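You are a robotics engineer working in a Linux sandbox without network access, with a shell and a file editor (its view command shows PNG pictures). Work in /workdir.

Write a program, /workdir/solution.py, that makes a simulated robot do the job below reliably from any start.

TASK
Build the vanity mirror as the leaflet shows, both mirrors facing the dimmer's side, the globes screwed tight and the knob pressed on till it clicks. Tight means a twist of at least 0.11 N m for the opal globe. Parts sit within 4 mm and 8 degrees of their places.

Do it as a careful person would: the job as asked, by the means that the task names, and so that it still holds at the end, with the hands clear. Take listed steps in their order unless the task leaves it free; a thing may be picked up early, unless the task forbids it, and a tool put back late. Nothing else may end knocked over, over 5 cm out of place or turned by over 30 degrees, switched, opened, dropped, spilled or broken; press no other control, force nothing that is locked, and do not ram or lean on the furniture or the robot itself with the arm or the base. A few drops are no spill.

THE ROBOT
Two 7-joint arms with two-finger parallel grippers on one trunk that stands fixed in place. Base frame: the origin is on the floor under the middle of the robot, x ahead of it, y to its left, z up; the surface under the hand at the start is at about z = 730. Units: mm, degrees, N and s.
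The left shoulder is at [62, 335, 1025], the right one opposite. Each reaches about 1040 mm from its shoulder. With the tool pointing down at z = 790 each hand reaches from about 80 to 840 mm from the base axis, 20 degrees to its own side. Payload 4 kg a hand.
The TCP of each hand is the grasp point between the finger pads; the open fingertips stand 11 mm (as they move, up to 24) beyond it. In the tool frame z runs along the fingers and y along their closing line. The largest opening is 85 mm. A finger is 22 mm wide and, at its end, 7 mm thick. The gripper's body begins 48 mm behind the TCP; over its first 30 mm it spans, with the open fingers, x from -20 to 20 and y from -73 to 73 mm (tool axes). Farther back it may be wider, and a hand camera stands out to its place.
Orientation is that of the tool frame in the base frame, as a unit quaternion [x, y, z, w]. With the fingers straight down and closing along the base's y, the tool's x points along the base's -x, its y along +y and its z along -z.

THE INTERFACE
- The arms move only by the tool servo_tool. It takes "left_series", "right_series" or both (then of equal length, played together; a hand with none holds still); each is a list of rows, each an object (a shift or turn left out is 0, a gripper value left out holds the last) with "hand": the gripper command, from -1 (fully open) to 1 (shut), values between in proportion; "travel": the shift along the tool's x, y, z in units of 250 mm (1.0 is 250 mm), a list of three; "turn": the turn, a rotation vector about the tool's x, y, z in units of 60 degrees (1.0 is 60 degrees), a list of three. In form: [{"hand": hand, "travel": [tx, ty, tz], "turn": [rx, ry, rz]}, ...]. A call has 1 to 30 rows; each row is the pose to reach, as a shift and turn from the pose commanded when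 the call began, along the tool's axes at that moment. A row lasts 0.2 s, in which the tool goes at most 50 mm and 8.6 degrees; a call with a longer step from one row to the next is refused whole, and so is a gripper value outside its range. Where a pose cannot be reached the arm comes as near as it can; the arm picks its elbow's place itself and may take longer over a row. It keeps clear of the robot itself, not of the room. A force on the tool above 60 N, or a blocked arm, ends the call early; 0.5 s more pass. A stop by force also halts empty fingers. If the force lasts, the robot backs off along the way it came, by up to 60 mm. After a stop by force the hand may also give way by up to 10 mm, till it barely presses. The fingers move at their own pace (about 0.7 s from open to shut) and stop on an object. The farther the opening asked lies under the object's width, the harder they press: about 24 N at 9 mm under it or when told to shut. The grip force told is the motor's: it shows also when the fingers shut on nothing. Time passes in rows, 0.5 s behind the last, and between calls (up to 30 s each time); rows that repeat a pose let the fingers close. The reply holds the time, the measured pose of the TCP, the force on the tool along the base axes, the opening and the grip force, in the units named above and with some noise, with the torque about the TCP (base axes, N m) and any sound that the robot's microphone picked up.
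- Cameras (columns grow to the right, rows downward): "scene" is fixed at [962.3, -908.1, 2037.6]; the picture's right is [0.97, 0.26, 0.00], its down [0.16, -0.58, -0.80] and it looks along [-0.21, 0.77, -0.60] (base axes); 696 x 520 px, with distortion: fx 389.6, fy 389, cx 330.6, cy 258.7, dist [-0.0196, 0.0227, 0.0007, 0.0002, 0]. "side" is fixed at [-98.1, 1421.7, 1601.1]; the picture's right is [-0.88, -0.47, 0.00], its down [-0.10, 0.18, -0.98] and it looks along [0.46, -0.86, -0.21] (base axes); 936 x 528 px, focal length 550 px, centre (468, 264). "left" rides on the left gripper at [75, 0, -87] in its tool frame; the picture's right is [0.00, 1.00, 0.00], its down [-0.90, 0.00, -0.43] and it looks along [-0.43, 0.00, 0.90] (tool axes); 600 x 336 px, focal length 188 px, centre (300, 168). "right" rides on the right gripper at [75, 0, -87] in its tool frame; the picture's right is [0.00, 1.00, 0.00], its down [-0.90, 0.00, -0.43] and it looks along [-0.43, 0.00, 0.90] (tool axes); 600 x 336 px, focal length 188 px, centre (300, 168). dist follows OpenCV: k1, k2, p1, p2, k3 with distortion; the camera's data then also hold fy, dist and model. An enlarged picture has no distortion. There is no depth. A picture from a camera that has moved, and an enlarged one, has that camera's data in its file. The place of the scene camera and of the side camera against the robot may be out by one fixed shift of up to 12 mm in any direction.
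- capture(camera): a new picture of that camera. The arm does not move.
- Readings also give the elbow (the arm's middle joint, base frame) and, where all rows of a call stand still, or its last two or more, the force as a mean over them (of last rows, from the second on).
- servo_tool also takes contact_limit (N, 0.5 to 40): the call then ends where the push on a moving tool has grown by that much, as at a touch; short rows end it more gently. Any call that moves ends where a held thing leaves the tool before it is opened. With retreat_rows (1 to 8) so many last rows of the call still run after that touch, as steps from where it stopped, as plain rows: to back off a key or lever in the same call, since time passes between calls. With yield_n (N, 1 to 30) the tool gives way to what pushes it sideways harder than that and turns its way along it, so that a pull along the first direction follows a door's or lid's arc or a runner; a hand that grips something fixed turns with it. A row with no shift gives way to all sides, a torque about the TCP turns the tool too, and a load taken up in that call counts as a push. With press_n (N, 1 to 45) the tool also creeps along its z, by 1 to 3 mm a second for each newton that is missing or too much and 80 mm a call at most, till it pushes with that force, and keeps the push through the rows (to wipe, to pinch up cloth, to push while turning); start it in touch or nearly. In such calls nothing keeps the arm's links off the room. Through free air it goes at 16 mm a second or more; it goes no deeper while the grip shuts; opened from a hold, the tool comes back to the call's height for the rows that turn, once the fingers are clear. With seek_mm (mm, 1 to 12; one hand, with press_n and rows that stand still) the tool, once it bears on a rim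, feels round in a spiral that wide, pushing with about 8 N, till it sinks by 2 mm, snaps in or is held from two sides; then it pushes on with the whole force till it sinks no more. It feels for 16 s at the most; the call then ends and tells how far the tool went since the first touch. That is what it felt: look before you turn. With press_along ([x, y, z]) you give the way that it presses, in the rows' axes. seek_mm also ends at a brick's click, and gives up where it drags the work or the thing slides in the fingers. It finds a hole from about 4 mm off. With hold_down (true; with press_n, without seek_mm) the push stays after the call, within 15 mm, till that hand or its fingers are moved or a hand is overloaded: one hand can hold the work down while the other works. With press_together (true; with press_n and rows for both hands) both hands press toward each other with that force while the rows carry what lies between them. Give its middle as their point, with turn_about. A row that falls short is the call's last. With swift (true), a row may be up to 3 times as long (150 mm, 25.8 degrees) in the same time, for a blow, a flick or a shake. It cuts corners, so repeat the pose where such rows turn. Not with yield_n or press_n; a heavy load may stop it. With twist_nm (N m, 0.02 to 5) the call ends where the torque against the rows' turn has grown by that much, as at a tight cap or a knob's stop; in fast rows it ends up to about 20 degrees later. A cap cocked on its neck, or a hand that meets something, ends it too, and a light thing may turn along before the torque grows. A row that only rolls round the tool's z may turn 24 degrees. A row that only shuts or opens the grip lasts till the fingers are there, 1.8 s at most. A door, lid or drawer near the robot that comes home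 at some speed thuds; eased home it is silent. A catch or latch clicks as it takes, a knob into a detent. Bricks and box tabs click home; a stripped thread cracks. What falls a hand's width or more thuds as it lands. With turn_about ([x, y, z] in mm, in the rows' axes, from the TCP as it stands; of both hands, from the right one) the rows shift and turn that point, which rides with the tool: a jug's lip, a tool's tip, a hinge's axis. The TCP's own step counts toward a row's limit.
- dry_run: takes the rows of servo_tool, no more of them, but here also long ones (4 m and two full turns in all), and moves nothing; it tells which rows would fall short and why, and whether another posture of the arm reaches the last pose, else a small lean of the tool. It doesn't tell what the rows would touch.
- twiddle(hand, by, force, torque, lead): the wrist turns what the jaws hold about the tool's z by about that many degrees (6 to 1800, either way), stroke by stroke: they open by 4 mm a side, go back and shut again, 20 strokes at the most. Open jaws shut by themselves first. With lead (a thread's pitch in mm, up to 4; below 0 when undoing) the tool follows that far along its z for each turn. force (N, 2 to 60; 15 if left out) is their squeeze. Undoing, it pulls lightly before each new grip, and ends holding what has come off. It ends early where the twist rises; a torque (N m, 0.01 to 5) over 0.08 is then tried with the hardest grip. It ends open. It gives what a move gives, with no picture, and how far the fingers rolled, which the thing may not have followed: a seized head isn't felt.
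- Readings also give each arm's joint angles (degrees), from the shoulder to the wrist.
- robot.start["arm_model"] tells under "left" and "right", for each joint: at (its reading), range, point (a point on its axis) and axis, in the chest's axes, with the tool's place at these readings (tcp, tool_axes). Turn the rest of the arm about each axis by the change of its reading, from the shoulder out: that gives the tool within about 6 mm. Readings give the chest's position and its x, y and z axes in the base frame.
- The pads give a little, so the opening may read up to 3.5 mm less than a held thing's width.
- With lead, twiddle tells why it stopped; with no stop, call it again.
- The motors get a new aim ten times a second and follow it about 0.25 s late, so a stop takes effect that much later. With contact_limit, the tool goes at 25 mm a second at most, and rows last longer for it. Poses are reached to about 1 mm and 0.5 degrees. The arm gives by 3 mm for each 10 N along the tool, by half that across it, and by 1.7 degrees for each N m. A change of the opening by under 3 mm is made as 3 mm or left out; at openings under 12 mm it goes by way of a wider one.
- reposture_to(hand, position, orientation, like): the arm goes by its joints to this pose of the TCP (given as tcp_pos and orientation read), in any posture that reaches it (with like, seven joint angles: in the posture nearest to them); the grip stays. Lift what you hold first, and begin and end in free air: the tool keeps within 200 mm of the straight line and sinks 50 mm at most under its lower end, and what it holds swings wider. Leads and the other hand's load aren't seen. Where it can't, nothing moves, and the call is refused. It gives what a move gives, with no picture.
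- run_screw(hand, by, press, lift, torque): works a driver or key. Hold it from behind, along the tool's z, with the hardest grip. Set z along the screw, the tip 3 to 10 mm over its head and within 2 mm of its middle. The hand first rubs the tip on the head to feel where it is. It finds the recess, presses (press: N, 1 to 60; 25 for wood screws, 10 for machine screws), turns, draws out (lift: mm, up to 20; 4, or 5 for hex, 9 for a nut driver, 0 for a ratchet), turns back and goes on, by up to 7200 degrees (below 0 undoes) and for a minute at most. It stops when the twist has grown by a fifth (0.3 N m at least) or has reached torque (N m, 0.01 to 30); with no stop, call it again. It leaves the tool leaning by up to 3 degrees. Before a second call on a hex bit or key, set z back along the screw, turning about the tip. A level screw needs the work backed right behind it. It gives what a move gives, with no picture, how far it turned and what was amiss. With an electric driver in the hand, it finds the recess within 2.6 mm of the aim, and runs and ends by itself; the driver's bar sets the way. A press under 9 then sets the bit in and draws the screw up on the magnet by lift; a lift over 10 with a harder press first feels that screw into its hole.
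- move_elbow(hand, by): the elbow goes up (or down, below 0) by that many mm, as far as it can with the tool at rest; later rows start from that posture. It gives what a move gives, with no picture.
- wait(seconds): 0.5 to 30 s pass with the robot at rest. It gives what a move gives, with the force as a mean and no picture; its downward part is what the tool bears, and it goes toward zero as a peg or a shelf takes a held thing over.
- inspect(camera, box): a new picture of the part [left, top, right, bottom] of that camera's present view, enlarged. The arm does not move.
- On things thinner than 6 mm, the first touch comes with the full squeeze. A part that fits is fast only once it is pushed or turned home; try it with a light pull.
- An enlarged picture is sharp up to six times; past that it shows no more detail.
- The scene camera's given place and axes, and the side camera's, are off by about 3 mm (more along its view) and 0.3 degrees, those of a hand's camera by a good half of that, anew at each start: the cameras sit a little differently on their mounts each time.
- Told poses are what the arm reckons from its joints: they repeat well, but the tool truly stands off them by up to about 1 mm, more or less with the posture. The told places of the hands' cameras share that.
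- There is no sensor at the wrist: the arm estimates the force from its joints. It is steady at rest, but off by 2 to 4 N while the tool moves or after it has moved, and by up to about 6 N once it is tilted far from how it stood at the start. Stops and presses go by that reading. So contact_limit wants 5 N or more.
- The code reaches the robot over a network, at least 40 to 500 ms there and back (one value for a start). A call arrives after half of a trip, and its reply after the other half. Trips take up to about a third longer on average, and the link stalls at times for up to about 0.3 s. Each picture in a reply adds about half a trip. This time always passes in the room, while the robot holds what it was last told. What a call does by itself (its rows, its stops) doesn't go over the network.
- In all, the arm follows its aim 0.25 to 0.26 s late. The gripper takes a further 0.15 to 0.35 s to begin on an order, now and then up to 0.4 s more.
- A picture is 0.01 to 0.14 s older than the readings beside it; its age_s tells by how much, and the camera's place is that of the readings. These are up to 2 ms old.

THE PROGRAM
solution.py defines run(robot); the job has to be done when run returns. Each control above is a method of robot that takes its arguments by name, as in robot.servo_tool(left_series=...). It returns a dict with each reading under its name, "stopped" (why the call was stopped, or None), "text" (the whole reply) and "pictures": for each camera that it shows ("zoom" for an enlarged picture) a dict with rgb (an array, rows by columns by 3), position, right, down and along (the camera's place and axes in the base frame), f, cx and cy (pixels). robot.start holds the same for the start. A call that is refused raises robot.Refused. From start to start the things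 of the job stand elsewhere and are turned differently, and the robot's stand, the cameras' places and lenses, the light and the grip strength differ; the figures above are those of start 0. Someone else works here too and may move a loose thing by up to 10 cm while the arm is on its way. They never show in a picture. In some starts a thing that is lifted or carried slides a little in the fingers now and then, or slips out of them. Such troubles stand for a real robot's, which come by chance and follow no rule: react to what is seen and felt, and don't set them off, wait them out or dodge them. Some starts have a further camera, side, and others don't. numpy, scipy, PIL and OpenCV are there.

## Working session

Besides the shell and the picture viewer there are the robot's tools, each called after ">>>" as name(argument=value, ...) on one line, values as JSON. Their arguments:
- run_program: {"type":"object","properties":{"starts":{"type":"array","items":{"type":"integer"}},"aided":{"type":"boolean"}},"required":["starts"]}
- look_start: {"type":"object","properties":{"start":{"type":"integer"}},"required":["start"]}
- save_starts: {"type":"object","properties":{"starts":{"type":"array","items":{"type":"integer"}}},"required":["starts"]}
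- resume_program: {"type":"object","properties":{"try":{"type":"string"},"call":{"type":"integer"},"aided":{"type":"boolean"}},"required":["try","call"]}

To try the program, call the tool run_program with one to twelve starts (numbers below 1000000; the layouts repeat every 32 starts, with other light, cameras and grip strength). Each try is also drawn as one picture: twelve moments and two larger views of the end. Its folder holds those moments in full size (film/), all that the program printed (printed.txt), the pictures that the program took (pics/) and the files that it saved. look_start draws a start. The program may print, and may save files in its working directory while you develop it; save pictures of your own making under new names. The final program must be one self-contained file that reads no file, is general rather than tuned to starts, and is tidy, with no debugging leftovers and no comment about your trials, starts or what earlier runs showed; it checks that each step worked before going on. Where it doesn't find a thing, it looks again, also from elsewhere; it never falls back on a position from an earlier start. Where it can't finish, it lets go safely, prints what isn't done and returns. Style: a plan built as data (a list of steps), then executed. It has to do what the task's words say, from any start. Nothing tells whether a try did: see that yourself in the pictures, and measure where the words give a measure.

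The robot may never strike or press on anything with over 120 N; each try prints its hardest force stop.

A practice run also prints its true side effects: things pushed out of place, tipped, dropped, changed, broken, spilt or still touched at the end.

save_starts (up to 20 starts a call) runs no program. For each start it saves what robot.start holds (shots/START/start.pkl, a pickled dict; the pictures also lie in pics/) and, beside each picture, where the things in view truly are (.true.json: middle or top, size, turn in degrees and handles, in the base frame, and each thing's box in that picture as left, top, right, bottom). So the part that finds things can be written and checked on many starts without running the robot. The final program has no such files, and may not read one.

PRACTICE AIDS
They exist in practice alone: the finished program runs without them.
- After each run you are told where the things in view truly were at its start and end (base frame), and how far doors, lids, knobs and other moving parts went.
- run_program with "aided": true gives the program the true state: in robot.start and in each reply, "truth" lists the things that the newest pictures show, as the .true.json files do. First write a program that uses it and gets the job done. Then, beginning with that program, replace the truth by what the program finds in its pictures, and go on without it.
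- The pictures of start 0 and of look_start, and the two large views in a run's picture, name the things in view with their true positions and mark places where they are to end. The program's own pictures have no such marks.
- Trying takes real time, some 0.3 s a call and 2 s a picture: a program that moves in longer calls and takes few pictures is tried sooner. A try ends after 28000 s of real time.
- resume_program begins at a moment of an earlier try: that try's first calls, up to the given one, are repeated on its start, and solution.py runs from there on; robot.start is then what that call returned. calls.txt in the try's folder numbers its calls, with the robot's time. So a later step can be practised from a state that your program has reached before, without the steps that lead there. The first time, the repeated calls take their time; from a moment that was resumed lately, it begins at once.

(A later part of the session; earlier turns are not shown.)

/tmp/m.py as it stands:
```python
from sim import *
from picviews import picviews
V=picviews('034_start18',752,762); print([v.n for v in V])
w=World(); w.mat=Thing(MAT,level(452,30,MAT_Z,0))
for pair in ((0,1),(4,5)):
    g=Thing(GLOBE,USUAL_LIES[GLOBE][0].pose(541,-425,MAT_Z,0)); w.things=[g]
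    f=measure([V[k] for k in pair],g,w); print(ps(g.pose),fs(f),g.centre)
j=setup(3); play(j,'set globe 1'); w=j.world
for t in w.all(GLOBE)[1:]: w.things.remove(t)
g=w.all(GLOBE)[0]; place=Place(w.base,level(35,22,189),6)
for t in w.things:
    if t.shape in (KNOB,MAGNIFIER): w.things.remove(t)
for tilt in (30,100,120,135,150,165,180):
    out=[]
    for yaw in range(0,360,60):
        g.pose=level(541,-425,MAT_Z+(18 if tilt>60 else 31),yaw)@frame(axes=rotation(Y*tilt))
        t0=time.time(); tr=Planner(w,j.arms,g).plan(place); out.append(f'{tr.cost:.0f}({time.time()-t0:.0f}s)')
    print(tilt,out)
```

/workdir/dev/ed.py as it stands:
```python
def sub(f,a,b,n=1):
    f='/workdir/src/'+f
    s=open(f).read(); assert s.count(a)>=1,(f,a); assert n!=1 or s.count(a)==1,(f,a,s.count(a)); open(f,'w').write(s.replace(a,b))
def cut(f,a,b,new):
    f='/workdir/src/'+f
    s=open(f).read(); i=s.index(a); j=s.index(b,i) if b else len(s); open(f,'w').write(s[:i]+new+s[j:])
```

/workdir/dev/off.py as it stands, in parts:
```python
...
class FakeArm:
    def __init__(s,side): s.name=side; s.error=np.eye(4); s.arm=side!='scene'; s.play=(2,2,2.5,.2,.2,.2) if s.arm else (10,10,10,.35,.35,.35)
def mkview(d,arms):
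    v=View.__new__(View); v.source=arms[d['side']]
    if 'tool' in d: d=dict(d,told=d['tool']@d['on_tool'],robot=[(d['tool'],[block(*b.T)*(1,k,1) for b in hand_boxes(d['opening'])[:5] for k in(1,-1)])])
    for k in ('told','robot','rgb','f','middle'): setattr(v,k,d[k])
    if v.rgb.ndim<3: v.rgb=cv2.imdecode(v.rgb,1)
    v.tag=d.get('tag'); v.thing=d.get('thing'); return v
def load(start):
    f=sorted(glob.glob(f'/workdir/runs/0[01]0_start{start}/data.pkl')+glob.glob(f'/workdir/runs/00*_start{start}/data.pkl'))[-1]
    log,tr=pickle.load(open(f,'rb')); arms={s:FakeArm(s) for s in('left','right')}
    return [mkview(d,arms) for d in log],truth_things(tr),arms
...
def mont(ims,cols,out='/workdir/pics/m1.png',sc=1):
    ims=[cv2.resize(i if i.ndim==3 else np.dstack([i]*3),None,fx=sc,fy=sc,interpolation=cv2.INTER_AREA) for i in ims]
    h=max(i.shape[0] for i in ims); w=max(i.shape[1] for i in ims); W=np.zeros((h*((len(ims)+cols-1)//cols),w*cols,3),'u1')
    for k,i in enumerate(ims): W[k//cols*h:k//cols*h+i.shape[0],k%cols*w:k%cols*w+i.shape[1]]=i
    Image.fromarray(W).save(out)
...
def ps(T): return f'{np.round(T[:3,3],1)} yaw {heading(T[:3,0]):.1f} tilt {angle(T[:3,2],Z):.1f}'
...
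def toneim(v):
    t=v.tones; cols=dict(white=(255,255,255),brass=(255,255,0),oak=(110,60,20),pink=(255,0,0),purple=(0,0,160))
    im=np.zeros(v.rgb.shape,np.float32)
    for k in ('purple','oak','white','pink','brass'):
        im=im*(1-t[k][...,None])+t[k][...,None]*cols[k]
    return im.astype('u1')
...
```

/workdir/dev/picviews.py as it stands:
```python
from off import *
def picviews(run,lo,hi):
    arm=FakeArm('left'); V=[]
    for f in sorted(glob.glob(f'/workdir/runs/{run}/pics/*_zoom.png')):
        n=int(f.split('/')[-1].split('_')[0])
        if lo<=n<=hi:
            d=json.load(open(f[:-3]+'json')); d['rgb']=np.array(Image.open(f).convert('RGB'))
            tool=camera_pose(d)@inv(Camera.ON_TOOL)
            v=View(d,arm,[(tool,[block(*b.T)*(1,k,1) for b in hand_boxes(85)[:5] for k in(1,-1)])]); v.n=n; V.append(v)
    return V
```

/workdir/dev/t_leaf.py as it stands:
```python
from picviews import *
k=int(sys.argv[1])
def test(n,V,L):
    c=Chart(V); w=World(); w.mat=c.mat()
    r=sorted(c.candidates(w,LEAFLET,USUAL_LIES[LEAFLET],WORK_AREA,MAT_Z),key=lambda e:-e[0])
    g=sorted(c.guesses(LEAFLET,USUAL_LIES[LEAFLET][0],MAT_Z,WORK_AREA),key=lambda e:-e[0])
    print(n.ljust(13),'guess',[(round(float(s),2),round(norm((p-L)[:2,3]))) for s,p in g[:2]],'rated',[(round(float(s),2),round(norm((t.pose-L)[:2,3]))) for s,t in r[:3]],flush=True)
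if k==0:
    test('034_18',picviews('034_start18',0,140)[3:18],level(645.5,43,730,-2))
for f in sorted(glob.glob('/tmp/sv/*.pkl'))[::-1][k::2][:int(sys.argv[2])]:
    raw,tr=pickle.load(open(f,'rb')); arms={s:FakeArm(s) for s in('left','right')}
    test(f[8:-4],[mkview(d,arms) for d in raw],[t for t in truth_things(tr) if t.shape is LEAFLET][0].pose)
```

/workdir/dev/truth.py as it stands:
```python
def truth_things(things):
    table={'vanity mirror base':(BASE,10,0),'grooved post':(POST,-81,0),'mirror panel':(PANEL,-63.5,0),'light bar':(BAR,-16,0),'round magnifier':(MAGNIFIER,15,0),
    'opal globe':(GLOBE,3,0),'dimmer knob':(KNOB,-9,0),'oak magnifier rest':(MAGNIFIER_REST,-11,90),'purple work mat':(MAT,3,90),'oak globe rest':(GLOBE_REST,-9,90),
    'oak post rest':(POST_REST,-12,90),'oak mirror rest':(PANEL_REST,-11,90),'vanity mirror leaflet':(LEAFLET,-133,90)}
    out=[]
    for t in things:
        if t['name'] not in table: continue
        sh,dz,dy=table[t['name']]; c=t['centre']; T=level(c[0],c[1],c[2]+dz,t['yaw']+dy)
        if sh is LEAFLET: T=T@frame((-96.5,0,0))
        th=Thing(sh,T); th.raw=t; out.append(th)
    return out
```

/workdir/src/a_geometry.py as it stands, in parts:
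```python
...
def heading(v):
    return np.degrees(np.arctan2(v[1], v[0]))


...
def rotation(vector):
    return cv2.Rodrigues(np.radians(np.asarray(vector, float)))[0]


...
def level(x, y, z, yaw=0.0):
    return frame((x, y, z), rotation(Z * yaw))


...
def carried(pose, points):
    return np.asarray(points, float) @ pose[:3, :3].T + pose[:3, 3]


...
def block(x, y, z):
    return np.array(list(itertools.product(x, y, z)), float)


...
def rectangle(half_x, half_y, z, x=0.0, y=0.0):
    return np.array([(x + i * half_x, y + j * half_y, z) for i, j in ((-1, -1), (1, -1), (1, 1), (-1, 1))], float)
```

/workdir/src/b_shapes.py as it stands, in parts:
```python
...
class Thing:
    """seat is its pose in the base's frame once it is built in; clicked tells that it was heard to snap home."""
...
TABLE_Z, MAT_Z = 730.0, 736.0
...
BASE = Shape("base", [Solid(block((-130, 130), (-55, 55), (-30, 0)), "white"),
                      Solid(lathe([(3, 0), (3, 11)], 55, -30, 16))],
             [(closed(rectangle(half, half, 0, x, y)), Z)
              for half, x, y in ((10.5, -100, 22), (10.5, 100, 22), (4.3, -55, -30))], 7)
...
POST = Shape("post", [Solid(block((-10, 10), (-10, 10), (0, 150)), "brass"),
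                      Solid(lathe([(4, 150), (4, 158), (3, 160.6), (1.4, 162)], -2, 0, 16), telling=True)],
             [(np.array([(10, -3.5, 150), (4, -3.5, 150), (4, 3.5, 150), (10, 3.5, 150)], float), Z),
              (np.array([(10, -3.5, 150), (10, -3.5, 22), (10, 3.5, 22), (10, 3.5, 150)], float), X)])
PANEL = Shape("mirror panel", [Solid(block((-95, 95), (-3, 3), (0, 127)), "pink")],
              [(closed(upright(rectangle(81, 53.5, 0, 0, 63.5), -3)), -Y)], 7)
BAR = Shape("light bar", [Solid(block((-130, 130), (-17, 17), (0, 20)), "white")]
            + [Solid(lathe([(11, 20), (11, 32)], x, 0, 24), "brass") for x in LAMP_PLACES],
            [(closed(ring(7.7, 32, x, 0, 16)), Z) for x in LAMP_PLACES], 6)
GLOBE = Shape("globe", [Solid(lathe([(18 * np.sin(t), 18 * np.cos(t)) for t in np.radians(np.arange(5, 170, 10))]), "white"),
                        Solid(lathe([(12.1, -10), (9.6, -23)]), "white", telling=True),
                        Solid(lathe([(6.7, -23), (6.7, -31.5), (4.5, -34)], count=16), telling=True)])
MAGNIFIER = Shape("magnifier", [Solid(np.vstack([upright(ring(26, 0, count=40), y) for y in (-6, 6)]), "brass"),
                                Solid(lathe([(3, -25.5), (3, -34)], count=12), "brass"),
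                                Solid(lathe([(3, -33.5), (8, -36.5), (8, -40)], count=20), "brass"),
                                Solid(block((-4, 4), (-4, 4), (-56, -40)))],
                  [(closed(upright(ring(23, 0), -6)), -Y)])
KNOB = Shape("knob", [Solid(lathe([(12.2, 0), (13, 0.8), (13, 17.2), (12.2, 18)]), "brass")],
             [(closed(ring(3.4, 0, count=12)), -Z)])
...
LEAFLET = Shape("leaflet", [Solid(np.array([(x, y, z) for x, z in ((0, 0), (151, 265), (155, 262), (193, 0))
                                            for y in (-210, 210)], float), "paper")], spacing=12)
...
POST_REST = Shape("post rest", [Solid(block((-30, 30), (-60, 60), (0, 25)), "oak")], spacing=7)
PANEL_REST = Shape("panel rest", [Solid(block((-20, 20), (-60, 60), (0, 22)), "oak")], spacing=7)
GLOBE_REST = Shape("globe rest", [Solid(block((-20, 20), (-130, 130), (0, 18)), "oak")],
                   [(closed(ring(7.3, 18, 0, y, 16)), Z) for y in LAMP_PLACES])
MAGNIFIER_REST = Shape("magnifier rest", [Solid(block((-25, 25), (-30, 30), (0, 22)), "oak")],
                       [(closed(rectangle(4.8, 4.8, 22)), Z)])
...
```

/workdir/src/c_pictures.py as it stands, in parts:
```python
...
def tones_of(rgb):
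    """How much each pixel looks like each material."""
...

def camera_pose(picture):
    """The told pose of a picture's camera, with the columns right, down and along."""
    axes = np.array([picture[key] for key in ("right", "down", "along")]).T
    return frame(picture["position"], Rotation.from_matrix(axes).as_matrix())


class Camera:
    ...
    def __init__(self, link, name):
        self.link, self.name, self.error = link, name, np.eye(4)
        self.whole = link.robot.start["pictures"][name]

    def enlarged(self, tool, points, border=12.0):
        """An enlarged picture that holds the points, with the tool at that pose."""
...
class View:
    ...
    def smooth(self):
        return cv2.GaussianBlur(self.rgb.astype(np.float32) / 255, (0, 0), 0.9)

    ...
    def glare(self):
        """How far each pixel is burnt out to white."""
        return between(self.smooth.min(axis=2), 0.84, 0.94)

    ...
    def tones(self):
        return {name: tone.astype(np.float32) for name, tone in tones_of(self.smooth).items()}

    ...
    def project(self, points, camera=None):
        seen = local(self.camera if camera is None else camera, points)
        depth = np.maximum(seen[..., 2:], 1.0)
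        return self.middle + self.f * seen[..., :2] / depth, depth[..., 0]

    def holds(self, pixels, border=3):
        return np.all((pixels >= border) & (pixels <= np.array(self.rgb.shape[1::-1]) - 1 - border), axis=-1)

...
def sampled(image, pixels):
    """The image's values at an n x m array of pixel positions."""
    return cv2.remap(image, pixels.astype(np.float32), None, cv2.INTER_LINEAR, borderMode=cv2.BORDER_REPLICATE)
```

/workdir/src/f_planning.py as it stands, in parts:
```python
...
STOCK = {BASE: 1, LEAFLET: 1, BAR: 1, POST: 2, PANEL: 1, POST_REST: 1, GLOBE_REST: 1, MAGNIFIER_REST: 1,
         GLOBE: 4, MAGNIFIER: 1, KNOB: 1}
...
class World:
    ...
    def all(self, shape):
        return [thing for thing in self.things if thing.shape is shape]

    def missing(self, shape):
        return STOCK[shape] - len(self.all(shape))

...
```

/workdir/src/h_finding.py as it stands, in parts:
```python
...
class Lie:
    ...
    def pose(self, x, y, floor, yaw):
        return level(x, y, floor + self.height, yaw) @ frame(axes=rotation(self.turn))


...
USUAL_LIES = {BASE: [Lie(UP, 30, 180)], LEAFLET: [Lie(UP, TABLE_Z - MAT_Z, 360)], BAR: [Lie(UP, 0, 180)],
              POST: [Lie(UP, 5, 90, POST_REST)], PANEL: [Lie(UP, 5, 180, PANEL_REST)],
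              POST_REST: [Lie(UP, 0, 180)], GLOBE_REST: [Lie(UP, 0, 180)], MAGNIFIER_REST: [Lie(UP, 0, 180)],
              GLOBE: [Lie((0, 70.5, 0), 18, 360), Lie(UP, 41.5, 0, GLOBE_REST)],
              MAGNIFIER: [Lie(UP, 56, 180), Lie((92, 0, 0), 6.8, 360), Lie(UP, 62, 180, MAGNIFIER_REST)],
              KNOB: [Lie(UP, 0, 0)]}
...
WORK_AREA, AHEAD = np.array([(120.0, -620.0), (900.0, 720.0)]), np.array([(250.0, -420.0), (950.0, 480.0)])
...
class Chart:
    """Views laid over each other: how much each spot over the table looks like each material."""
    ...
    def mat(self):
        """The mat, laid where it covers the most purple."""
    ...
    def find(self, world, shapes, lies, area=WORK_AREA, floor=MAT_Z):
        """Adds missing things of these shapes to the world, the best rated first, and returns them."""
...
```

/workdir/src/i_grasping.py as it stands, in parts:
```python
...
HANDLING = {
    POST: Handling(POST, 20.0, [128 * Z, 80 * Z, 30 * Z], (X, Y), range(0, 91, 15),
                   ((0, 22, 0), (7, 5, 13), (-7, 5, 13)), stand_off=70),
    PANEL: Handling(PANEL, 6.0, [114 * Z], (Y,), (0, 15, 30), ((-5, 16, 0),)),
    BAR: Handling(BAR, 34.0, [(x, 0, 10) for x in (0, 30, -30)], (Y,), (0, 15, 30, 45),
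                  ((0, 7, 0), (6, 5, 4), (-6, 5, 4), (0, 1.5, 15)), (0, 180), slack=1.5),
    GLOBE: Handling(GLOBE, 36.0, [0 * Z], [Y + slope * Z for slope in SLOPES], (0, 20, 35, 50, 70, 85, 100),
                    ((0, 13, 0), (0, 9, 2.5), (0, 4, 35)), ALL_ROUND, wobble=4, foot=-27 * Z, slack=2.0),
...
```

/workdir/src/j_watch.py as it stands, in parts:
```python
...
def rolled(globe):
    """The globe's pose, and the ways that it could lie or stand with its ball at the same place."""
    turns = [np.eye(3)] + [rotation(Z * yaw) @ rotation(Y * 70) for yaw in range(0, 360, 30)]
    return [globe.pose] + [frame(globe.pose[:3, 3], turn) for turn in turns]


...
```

```bash
cd /workdir; export PYTHONPATH=$PYTHONPATH:/workdir/dev; cat > /tmp/e.py <<'E'
from ed import *
sub('i_grasping.py','(0, 20, 35, 50, 70, 85, 100),','(0, 20, 35, 50, 70, 85, 100, 125, 150),')
sub('j_watch.py','''    turns = [np.eye(3)] + [rotation(Z * yaw) @ rotation(Y * 70) for yaw in range(0, 360, 30)]
''','''    turns = [rotation(Z * yaw) @ rotation(Y * tilt) for tilt, step in ((0, 360), (70, 30), (135, 60)) for yaw in range(0, 360, step)]
''')
sub('j_watch.py','"""The globe\'s pose, and the ways that it could lie or stand with its ball at the same place."""','"""The globe\'s pose, and the ways that it could stand, lie or hold its foot up with its ball at the same place."""')
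E
python /tmp/e.py; python /tmp/m.py; python - <<'E'
from off import *
print({k.name:len(h.grasps) for k,h in HANDLING.items()})
E
```

```text
[752, 755, 756, 757, 760, 762]
[ 546.2 -420.4  755.2] yaw 178.8 tilt 136.9 seen 400 e 0.81 c 0.51 m 0.78 q 0.66 [ 540.78700084 -419.87205938  761.11178017]
[ 546.4 -420.5  755.4] yaw 171.6 tilt 136.9 seen 400 e 0.82 c 0.52 m 0.79 q 0.67 [ 540.8978834  -420.00645663  761.30594603]
30 ['3(0s)', '2(0s)', '3(0s)', '5(0s)', '2(0s)', '2(0s)']
100 ['28(0s)', '20(0s)', '24(0s)', '26(0s)', '18(0s)', '20(0s)']
120 ['61(2s)', '35(0s)', '36(0s)', '46(1s)', '24(0s)', '32(0s)']
135 ['70(2s)', '63(2s)', '65(2s)', '67(2s)', '33(0s)', '63(2s)']
150 ['71(2s)', '71(2s)', '78(2s)', '72(2s)', '65(2s)', '71(2s)']
165 ['80(2s)', '73(2s)', '73(2s)', '74(2s)', '73(2s)', '73(2s)']
180 ['inf(2s)', 'inf(2s)', 'inf(2s)', 'inf(2s)', 'inf(2s)', 'inf(2s)']
{'post': 240, 'mirror panel': 6, 'light bar': 129, 'globe': 308, 'magnifier': 750, 'knob': 684}
```

```bash
cd /workdir; export PYTHONPATH=$PYTHONPATH:/workdir/dev; sed -i 's/WORK_AREA/AHEAD/g' dev/t_leaf.py; (python dev/t_leaf.py 0 27 > /tmp/o0 & python dev/t_leaf.py 1 27 > /tmp/o1; wait); cat /tmp/o0 /tmp/o1 | sed 's/_start/_/; s/[(),]//g; s/\[//g; s/\]//g' | awk '{print $1,$3,$4,"|",$8,$9,$10,$11}' | sort -k5 -n | awk 'NR<8 || $6>8 || $7>1.0'; cat dev/build.sh
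```

```text
028_12 0.97 2 | 1.32 3 0.64 313
032_99 0.89 2 | 1.35 1 0.89 93
033_99 0.89 2 | 1.35 1 0.89 93
029_64 0.97 149 | 1.36 2 0.97 77
029_75 0.94 2 | 1.36 1 0.61 145
030_66 0.95 8 | 1.36 5 0.92 46
029_67 0.89 2 | 1.37 3 0.74 162
030_71 0.96 172 | 1.47 0 1.04 177
026_46 0.94 3 | 1.48 2 1.12 195
033_103 0.96 3 | 1.48 2 1.03 174
#!/bin/bash
# build.sh [final]
cd /workdir
if [ "$1" = final ]; then cat src/*.py | grep -v '#DEV' > solution.py; else cat src/*.py dev/debug.py "$@" > solution.py; fi
python -c "import ast;ast.parse(open('solution.py').read())"; wc -l solution.py
```

```bash
cd /workdir; export PYTHONPATH=$PYTHONPATH:/workdir/dev; cat > /tmp/m.py <<'E'
from off import *
rows=[]
for f in sorted(glob.glob('/tmp/sv/*.pkl')):
    raw,tr=pickle.load(open(f,'rb')); arms={s:FakeArm(s) for s in('left','right')}
    V=[mkview(d,arms) for d in raw]; B=[t for t in truth_things(tr) if t.shape is BASE][0]
    P=carried(B.pose,block((-70,-30,30,70),(-8,0,8),(0,)))
    for side in arms:
        c=[sampled(v.smooth,v.project(P)[0][v.holds(v.project(P)[0])][None])[0] for v in V if v.source.name==side and v.holds(v.project(P)[0]).any()]
        if c:
            m=np.median(np.vstack(c),axis=0); rows.append((m[0]/m[1],m[2]/m[1],m[1],f[8:-4]+side[0]))
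a=np.array([r[:3] for r in rows]); print(len(a)); print(np.round(np.percentile(a,(0,5,25,50,75,95,100),axis=0),3))
print([r[3] for r in sorted(rows,key=lambda r:r[1]-r[0])[:5]],[r[3] for r in sorted(rows,key=lambda r:r[1]-r[0])[-3:]])
E
python /tmp/m.py
```

```text
95
[[0.96  0.948 0.789]
 [0.972 0.971 0.865]
 [0.999 0.988 0.904]
 [1.003 1.    0.968]
 [1.017 1.006 0.994]
 [1.048 1.023 0.999]
 [1.092 1.042 0.999]]
['035_start18r', '029_start75l', '032_start104l', '026_start41r', '026_start40l'] ['028_start35l', '030_start36r', '026_start36r']
```

```bash
cd /workdir; export PYTHONPATH=$PYTHONPATH:/workdir/dev; cat > dev/t_cast.py <<'E'
from off import *
k=int(sys.argv[1])
def stock(V):
    c=Chart(V); w=World(); w.mat=c.mat(); on_mat=carried(w.mat.pose,rectangle(140,420,0))[:,:2]
    c.find(w,(LEAFLET,),USUAL_LIES,AHEAD)
    for t in c.find(w,(BASE,BAR,PANEL),USUAL_LIES):
        if t.shape is PANEL: r=Thing(PANEL_REST,level(*t.pose[:2,3],MAT_Z,heading(t.pose[:3,1]))); r.rating=2; w.things.append(r)
    c.find(w,(POST_REST,GLOBE_REST,MAGNIFIER_REST),USUAL_LIES,(on_mat.min(axis=0),on_mat.max(axis=0)))
    c.find(w,(POST,GLOBE,MAGNIFIER,KNOB),USUAL_LIES); return w
seen=set(); files=[]
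for f in sorted(glob.glob('/tmp/sv/*.pkl'))[::-1]:
    n=int(f.split('start')[1][:-4])%32
    if n not in seen: seen.add(n); files.append(f)
for f in files[k::2][:int(sys.argv[2])]:
    raw,tr=pickle.load(open(f,'rb')); arms={s:FakeArm(s) for s in('left','right')}
    ref=stock([mkview(d,arms) for d in raw])
    for name,g in (('warm',(1.07,1,.93)),('cool',(.93,1,1.07)),('green',(.96,1.03,.96)),('dark',(.72,.72,.72))):
        V=[mkview(d,arms) for d in raw]
        for v in V: v.rgb=np.clip(v.rgb*np.array(g),0,255).astype('u1')
        try: w=stock(V)
        except Trouble as e: print(f[8:-4],name,e); continue
        bad=[t.shape.name+f'?{t.rating:.2f}' for t in w.things if min([norm(t.centre-o.centre) for o in ref.all(t.shape)]+[99])>12]
        miss=[s.name for s in STOCK if w.missing(s)]; low=min(w.things,key=lambda t:t.rating)
        print(f[8:-4],name,'WRONG' if bad else '',*bad,'MISS' if miss else '',*miss,f'low {low.shape.name} {low.rating:.2f} mat {norm(w.mat.centre-ref.mat.centre):.0f}',flush=True)
E
(python dev/t_cast.py 0 5 > /tmp/o0 & python dev/t_cast.py 1 5 > /tmp/o1; wait); cat /tmp/o0 /tmp/o1
```

```text
035_start82 warm   low post 1.05 mat 0
035_start82 cool   low magnifier 1.18 mat 0
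035_start82 green   low globe 1.15 mat 0
035_start82 dark   low magnifier 1.19 mat 0
035_start110 warm the mat was not found
035_start110 cool   low mirror panel 1.02 mat 0
035_start110 green   low mirror panel 1.12 mat 0
035_start110 dark   low mirror panel 1.13 mat 0
033_start99 warm   low post 1.09 mat 0
033_start99 cool  MISS magnifier rest knob low post 0.98 mat 3
033_start99 green  MISS magnifier rest low knob 1.03 mat 0
033_start99 dark   low post 1.06 mat 0
033_start97 warm WRONG globe?0.94  low globe 0.94 mat 5
033_start97 cool   low knob 1.06 mat 3
033_start97 green   low knob 1.15 mat 0
033_start97 dark   low magnifier 1.16 mat 0
033_start103 warm   low mirror panel 1.04 mat 0
033_start103 cool   low post 0.98 mat 0
033_start103 green   low post rest 1.20 mat 0
033_start103 dark   low light bar 1.20 mat 0
035_start111 warm WRONG globe?0.99  low globe 0.99 mat 3
035_start111 cool   low mirror panel 0.85 mat 0
035_start111 green   low post 1.25 mat 3
035_start111 dark   low mirror panel 1.27 mat 0
035_start109 warm   low magnifier 1.08 mat 3
035_start109 cool   low magnifier 1.01 mat 1
035_start109 green   low magnifier 1.03 mat 0
035_start109 dark   low magnifier 1.02 mat 0
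033_start98 warm   low globe 1.06 mat 0
033_start98 cool   low mirror panel 0.90 mat 0
033_start98 green   low magnifier 1.09 mat 0
033_start98 dark   low magnifier 1.03 mat 0
033_start107 warm   low globe 0.98 mat 3
033_start107 cool   low magnifier 1.12 mat 0
033_start107 green   low magnifier 1.17 mat 0
033_start107 dark   low magnifier 1.14 mat 0
033_start102 warm the mat was not found
033_start102 cool   low knob 0.97 mat 4
033_start102 green   low knob 1.02 mat 0
033_start102 dark   low knob 0.97 mat 0
```

```bash
cd /workdir; export PYTHONPATH=$PYTHONPATH:/workdir/dev; cat > /tmp/m.py <<'E'
from off import *
rows=[]
for f in sorted(glob.glob('/tmp/sv/*.pkl')):
    raw,tr=pickle.load(open(f,'rb')); arms={s:FakeArm(s) for s in('left','right')}
    V=[mkview(d,arms) for d in raw]; B=[t for t in truth_things(tr) if t.shape is BASE][0]
    P=carried(B.pose,block((-70,-30,30,70),(-8,0,8),(0,)))
    for side in arms:
        S=[v for v in V if v.source.name==side]
        c=[sampled(v.smooth,v.project(P)[0][v.holds(v.project(P)[0])][None])[0] for v in S if v.holds(v.project(P)[0]).any()]
        if not c: continue
        m=np.median(np.vstack(c),axis=0); per=[]
        for v in S:
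            im=v.smooth[::4,::4]; h,s,val=cv2.split(cv2.cvtColor(im,cv2.COLOR_RGB2HSV)); k=(h>225)&(h<335)&(s>.15)&(val>.15)&(val<.85)
            if k.mean()>.1: x=np.median(im[k],axis=0); per.append((x[0]/x[1],x[2]/x[1],x[1],np.median(h[k])))
        per=np.array(per); rows.append((m[0]/m[1],m[2]/m[1],m[1],*np.median(per,axis=0),*per.std(axis=0)[:2]))
a=np.array(rows); np.set_printoptions(suppress=True,linewidth=150); print(np.round(np.percentile(a,(0,5,25,50,75,95,100),axis=0),3))
u=a[a[:,2]<.93]; print(len(u)); print(np.round(np.corrcoef(np.log(u[:,[0,1,3,4,5]].T)),2))
im=np.full((500,1000,3),255,'u1')
for r in a:
    c=(200,0,0) if r[2]<.93 else (150,150,150)
    cv2.circle(im,(int(250+1200*np.log(r[3]/1.17)),int(250-1200*np.log(r[0]))),3,c,-1); cv2.circle(im,(int(750+1200*np.log(r[4]/1.42)),int(250-1200*np.log(r[1]))),3,c,-1)
mont([im],1)
E
python /tmp/m.py
```

```text
[[  0.96    0.948   0.789   1.137   1.293   0.234 256.275   0.      0.   ]
 [  0.972   0.971   0.865   1.172   1.34    0.249 262.27    0.007   0.008]
 [  0.999   0.988   0.904   1.215   1.376   0.302 269.35    0.013   0.022]
 [  1.003   1.      0.968   1.239   1.414   0.35  274.927   0.021   0.035]
 [  1.017   1.006   0.994   1.26    1.442   0.401 281.228   0.026   0.041]
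 [  1.048   1.023   0.999   1.307   1.495   0.475 294.13    0.047   0.069]
 [  1.092   1.042   0.999   1.39    1.521   0.508 309.148   0.066   0.106]]
36
[[ 1.   -0.81  0.93 -0.51 -0.1 ]
 [-0.81  1.   -0.8   0.68  0.06]
 [ 0.93 -0.8   1.   -0.52 -0.17]
 [-0.51  0.68 -0.52  1.   -0.54]
 [-0.1   0.06 -0.17 -0.54  1.  ]]
```

View /workdir/pics/m1.png

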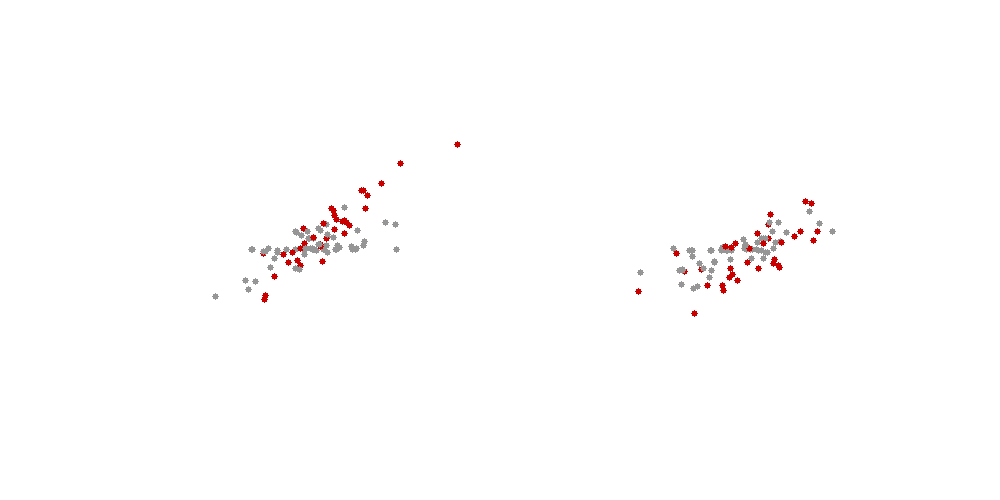

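```bash
cd /workdir; export PYTHONPATH=$PYTHONPATH:/workdir/dev; cat > /tmp/m.py <<'E'
from off import *
def hue_of(ims):
    im=np.vstack([cv2.GaussianBlur(i.astype(np.float32)/255,(0,0),1.5)[::2,::2].reshape(-1,3) for i in ims])[None]
    h,s,val=cv2.split(cv2.cvtColor(im,cv2.COLOR_RGB2HSV)); k=(h>225)&(h<330)&(s>.18)&(val>.15)&(val<.8)
    return k.mean(),np.median(h[k])
out=[]
for f in sorted(glob.glob('/tmp/sv/*.pkl')):
    raw,tr=pickle.load(open(f,'rb')); arms={s:FakeArm(s) for s in('left','right')}
    V=[mkview(d,arms) for d in raw]
    for side in arms:
        S=[v.rgb for v in V if v.source.name==side]
        if S:
            a=hue_of([np.array(Image.open(f'/workdir/runs/{f[8:-4]}/pics/000_{side}.png').convert('RGB'))]); b=hue_of(S); out.append((a[0],a[1],b[1],a[1]-b[1]))
np.set_printoptions(suppress=True); a=np.array(out); print(np.round(np.percentile(a,(0,5,25,50,75,95,100),axis=0),3)); print(a[np.argsort(a[:,2])[[0,1,2,-3,-2,-1]]].round(2))
E
python /tmp/m.py
```

```text
Traceback (most recent call last):
  File "/tmp/m.py", line 13, in <module>
    a=hue_of([np.array(Image.open(f'/workdir/runs/{f[8:-4]}/pics/000_{side}.png').convert('RGB'))]); b=hue_of(S); out.append((a[0],a[1],b[1],a[1]-b[1]))
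                       ~~~~~~~~~~^^^^^^^^^^^^^^^^^^^^^^^^^^^^^^^^^^^^^^^^^^^^^^^^
FileNotFoundError: [Errno 2] No such file or directory: '/workdir/runs/026_start12/pics/000_left.png'
```

```bash
cd /workdir; export PYTHONPATH=$PYTHONPATH:/workdir/dev; df -h /workdir | tail -1; sed -i "s/        if S:/        if S and glob.glob(f'\/workdir\/runs\/{f[8:-4]}\/pics\/000_{side}.png'):/" /tmp/m.py; python /tmp/m.py; ls shots | tr '\n' ' '; ls runs/*/pics/000_left.png | wc -l
```

```text
/dev/vda        252G   13G   69G  16% /
[[  0.069 259.058 261.935  -4.787]
 [  0.103 262.419 262.932  -4.174]
 [  0.155 269.031 270.377  -1.909]
 [  0.198 273.518 274.688  -1.431]
 [  0.253 278.022 279.71   -0.363]
 [  0.299 287.155 289.443   1.097]
 [  0.318 306.99  304.895   2.232]]
[[  0.22 259.06 261.93  -2.88]
 [  0.07 260.76 262.15  -1.39]
 [  0.07 260.76 262.21  -1.45]
 [  0.3  286.62 290.99  -4.37]
 [  0.17 287.5  292.29  -4.79]
 [  0.2  306.99 304.9    2.09]]
0 1 10 11 12 13 14 15 2 3 4 5 6 7 8 9 45
```

```bash
cd /workdir; export PYTHONPATH=$PYTHONPATH:/workdir/dev; cat > /tmp/e.py <<'E'
from ed import *
sub('c_pictures.py','''def camera_pose(picture):''','''def white_balance(rgb, mat_hue=274.0):
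    """Gains for red, green and blue that take out a warm or cool cast, which shows in the hue of the mat."""
    smooth = cv2.GaussianBlur(rgb.astype(np.float32) / 255, (0, 0), 1.5)
    hue, saturation, value = cv2.split(cv2.cvtColor(smooth, cv2.COLOR_RGB2HSV))
    mat = (np.abs(hue - mat_hue) < 58) & (saturation > 0.18) & (value > 0.15) & (value < 0.8)
    if mat.mean() < 0.03:
        return np.ones(3, np.float32)
    gains = np.float32(np.linspace(0.85, 1.15, 61)[:, None] ** (-1, 0, 0.7))
    hues = cv2.cvtColor(gains[None] * np.median(smooth[mat], axis=0), cv2.COLOR_RGB2HSV)[0, :, 0]
    return gains[np.abs(hues - mat_hue).argmin()]


def camera_pose(picture):''')
sub('c_pictures.py','''        self.whole = link.robot.start["pictures"][name]
''','''        self.whole = link.robot.start["pictures"][name]
        self.balance = white_balance(self.whole["rgb"])
''')
sub('c_pictures.py','''        return {name: tone.astype(np.float32) for name, tone in tones_of(self.smooth).items()}''',
'''        balanced = self.smooth * (self.source.balance + (1 - self.source.balance) * self.glare[..., None])
        return {name: tone.astype(np.float32) for name, tone in tones_of(balanced.astype(np.float32)).items()}''')
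E
python /tmp/e.py; sed -i 's/s.name=side; s.error/s.name=side; s.balance=np.ones(3,"f4"); s.error/' dev/off.py
python - <<'E'
s=open('/workdir/dev/t_cast.py').read()
s=s.replace("def stock(V):\n","def stock(V):\n    for src in {v.source for v in V}: src.balance=white_balance(np.vstack([v.rgb[::2,::2] for v in V if v.source is src]))\n")
s=s.replace("(('warm',(1.07,1,.93)),('cool',(.93,1,1.07)),('green',(.96,1.03,.96)),('dark',(.72,.72,.72)))","(('none',(1,1,1)),('warm',(1.07,1,.93)),('cool',(.93,1,1.07)))")
s=s.replace("try: w=stock(V)","try: w=stock(V) if name!='none' else ref")
s=s.replace("v.rgb=np.clip(v.rgb*np.array(g),0,255).astype('u1')","v.rgb=np.clip(np.where(v.rgb>250,255,v.rgb*np.array(g)),0,255).astype('u1')")
open('/workdir/dev/t_cast.py','w').write(s)
E
(python dev/t_cast.py 0 9 > /tmp/o0 & python dev/t_cast.py 1 9 > /tmp/o1; wait); cat /tmp/o0 /tmp/o1 | sed 's/_start/_/; s/low //' | paste - - -
```

```text
035_82 none   globe 1.16 mat 0	035_82 warm   globe 1.14 mat 0	035_82 cool   globe 1.18 mat 0
035_110 none   mirror panel 1.14 mat 0	035_110 warm   mirror panel 1.03 mat 0	035_110 cool   mirror panel 1.04 mat 0
033_99 none   post 1.12 mat 0	033_99 warm  MISS magnifier rest post 1.05 mat 0	033_99 cool   knob 1.07 mat 0
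033_97 none   magnifier 1.19 mat 0	033_97 warm   knob 1.15 mat 0	033_97 cool   magnifier 1.18 mat 0
033_103 none   post rest 1.26 mat 0	033_103 warm   post rest 1.19 mat 0	033_103 cool   post 1.00 mat 0
033_101 none   post rest 1.22 mat 0	033_101 warm   mirror panel 1.26 mat 0	033_101 cool   post rest 1.22 mat 0
032_96 none   mirror panel 1.32 mat 0	032_96 warm   mirror panel 1.01 mat 0	032_96 cool   knob 1.32 mat 0
032_106 none   knob 1.16 mat 0	032_106 warm   knob 1.11 mat 0	032_106 cool   knob 1.12 mat 0
032_104 none   magnifier 0.92 mat 0	032_104 warm   magnifier 0.94 mat 3	032_104 cool   magnifier 0.91 mat 0
035_111 none   post 1.29 mat 0	035_111 warm   magnifier 1.28 mat 0	035_111 cool   post 1.23 mat 0
035_109 none   magnifier 1.06 mat 0	035_109 warm   magnifier 1.03 mat 0	035_109 cool   magnifier 1.03 mat 0
033_98 none   magnifier 1.08 mat 0	033_98 warm   magnifier 1.07 mat 0	033_98 cool   magnifier 1.08 mat 0
033_107 none   magnifier 1.18 mat 0	033_107 warm   magnifier 1.18 mat 0	033_107 cool   magnifier 1.16 mat 0
033_102 none   knob 0.98 mat 0	033_102 warm   knob 0.94 mat 0	033_102 cool   knob 0.97 mat 0
033_100 none   post rest 1.20 mat 0	033_100 warm   post rest 1.19 mat 0	033_100 cool WRONG globe?0.86  globe 0.86 mat 0
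032_108 none   post 1.14 mat 0	032_108 warm   post 1.14 mat 0	032_108 cool   post 1.11 mat 0
032_105 none  MISS magnifier rest magnifier 0.87 mat 0	032_105 warm WRONG magnifier?0.86 MISS magnifier rest knob magnifier 0.86 mat 0	032_105 cool WRONG magnifier rest?1.52 magnifier?1.26  knob 1.14 mat 0
```

```bash
cd /workdir; export PYTHONPATH=$PYTHONPATH:/workdir/dev; grep "find \[" runs/032_start105/debug.txt | sed 's/np.float64//g' | cut -c1-900 | head -4;  cat > /tmp/m.py <<'E'
from off import *
exec(open('/workdir/dev/t_cast.py').read().split('k=int(sys.argv[1])')[1].split('seen=set')[0])
raw,tr=pickle.load(open('/tmp/sv/032_start105.pkl','rb')); arms={s:FakeArm(s) for s in('left','right')}
V=[mkview(d,arms) for d in raw]; w=stock(V); print({k:a.balance for k,a in arms.items()})
for t in w.things: print(t.shape.name,ps(t.pose),round(t.rating,2))
print([(t['name'],t['centre'],t['yaw'],t['tilt']) for t in tr if 'magn' in t['name']])
P=np.array([t['centre'] for t in tr if 'magnifier rest' in t['name']][0],float)
S=[v for v in V if v.holds(v.project(P)[0],20)][:4]
mont([x for v in S for x in (v.rgb,toneim(v))],4,sc=.66)
E
python /tmp/m.py
```

```text
98     find ['base', 'leaflet', 'light bar', 'mirror panel'] [('base', '557.4,58.2,765.6 y-91.2 t0.0', (1.48), 'T -0.6,2.2,0.1 y-91 t0'), ('light bar', '703.6,-268.2,734.9 y41.3 t2.5', (1.43), 'T -0.7,1.8,-1.1 y41 t3'), ('leaflet', '747.6,79.0,732.9 y-1.9 t0.0', (1.41), ''), ('mirror panel', '607.8,333.9,739.9 y-91.2 t0.3', (1.31), 'T -1.5,-2.0,-0.6 y-91 t0')]
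98     find ['post rest', 'globe rest', 'magnifier rest'] [('globe rest', '552.4,-230.8,734.5 y178.8 t0.0', (1.53), ''), ('post rest', '450.7,288.5,736.1 y-1.2 t0.0', (1.28), 'T -2.3,-0.5,0.6 y-91 t0')]
98     find ['post', 'globe', 'magnifier', 'knob'] [('globe', '656.0,-76.3,753.9 y-13.4 t69.7', (1.6), 'T -0.3,2.5,1.2 y-132 t71'), ('globe', '646.2,-134.8,756.4 y-76.4 t69.3', (1.56), 'T -1.6,1.5,3.6 y47 t71'), ('globe', '516.0,-178.1,753.2 y104.7 t70.4', (1.53), 'T -0.2,2.6,0.5 y-58 t71'), ('post', '450.7,254.3,740.9 y177.8 t0.2', (1.47), 'T -1.1,0.4,-0.1 y179 t0'), ('globe', '463.2,-366.8,754.0 y-103.3 t70.3', (1.47), 'T -2.0,2.6,1.3 y17 t71'), ('post', '451.0,324.2,741.0 y-89.4 t0.3', (1.42), 'T -1.7,-0.0,0.0 y-91 t0'), ('knob', '362.0,-105.0,736.1 y-0.6 t0.4', (1.21), 'T -1.0,2.9,0.1 y-166 t0'), ('magnifier', '341.3,31.8,798.1 y-90.7 t0.4', (0.94), 'T -24.6,78.8,6.1 y-17 t0')]
207     find ['base', 'leaflet', 'light bar', 'mirror panel'] []
{'left': array([0.990099 , 1.       , 1.0069896], dtype=float32), 'right': array([0.9708738, 1.       , 1.0209067], dtype=float32)}
leaflet [747.5  79.1 733. ] yaw -1.9 tilt 0.0 1.47
base [557.4  58.2 765.6] yaw -91.2 tilt 0.0 1.51
light bar [ 703.6 -268.2  734.9] yaw 41.3 tilt 2.5 1.48
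mirror panel [607.8 333.8 739.8] yaw -91.2 tilt 0.3 1.31
panel rest [607.8 333.8 736. ] yaw -1.2 tilt 0.0 2
globe rest [ 552.4 -230.8  734.5] yaw 178.8 tilt 0.0 1.48
post rest [450.7 288.5 736.1] yaw -1.2 tilt 0.0 1.28
globe [656.  -76.3 753.9] yaw -13.4 tilt 69.7 1.6
globe [ 516.  -178.1  753.2] yaw 103.4 tilt 70.5 1.56
globe [ 646.2 -134.8  756.4] yaw -76.4 tilt 69.3 1.56
globe [ 463.2 -366.8  754. ] yaw -103.3 tilt 70.3 1.5
post [450.7 254.3 740.9] yaw 177.9 tilt 0.1 1.46
post [451.  324.2 741. ] yaw -89.4 tilt 0.3 1.42
knob [ 362.  -105.   736.1] yaw -0.6 tilt 0.5 1.12
magnifier [340.5 -18.2 797.2] yaw -90.1 tilt 1.2 0.87
[('round magnifier', [366.0, -47.0, 777.0], -17.0, 0), ('oak magnifier rest', [442.0, -261.0, 747.0], -91.0, 0)]
```

View /workdir/pics/m1.png

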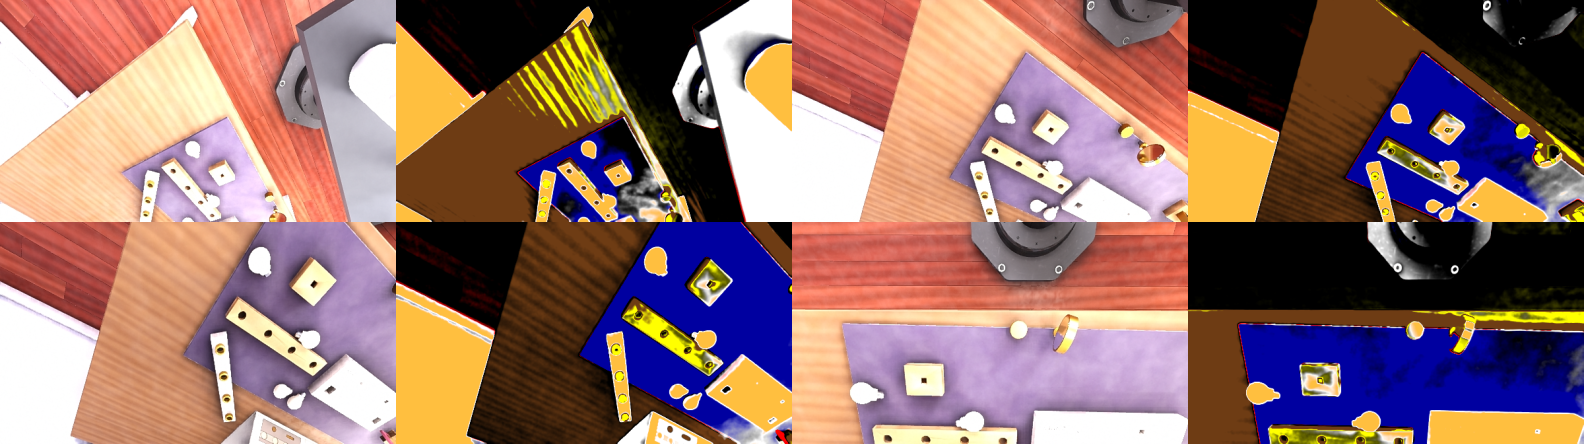

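```bash
cd /workdir; dev/build.sh
```

```text
2205 solution.py
```

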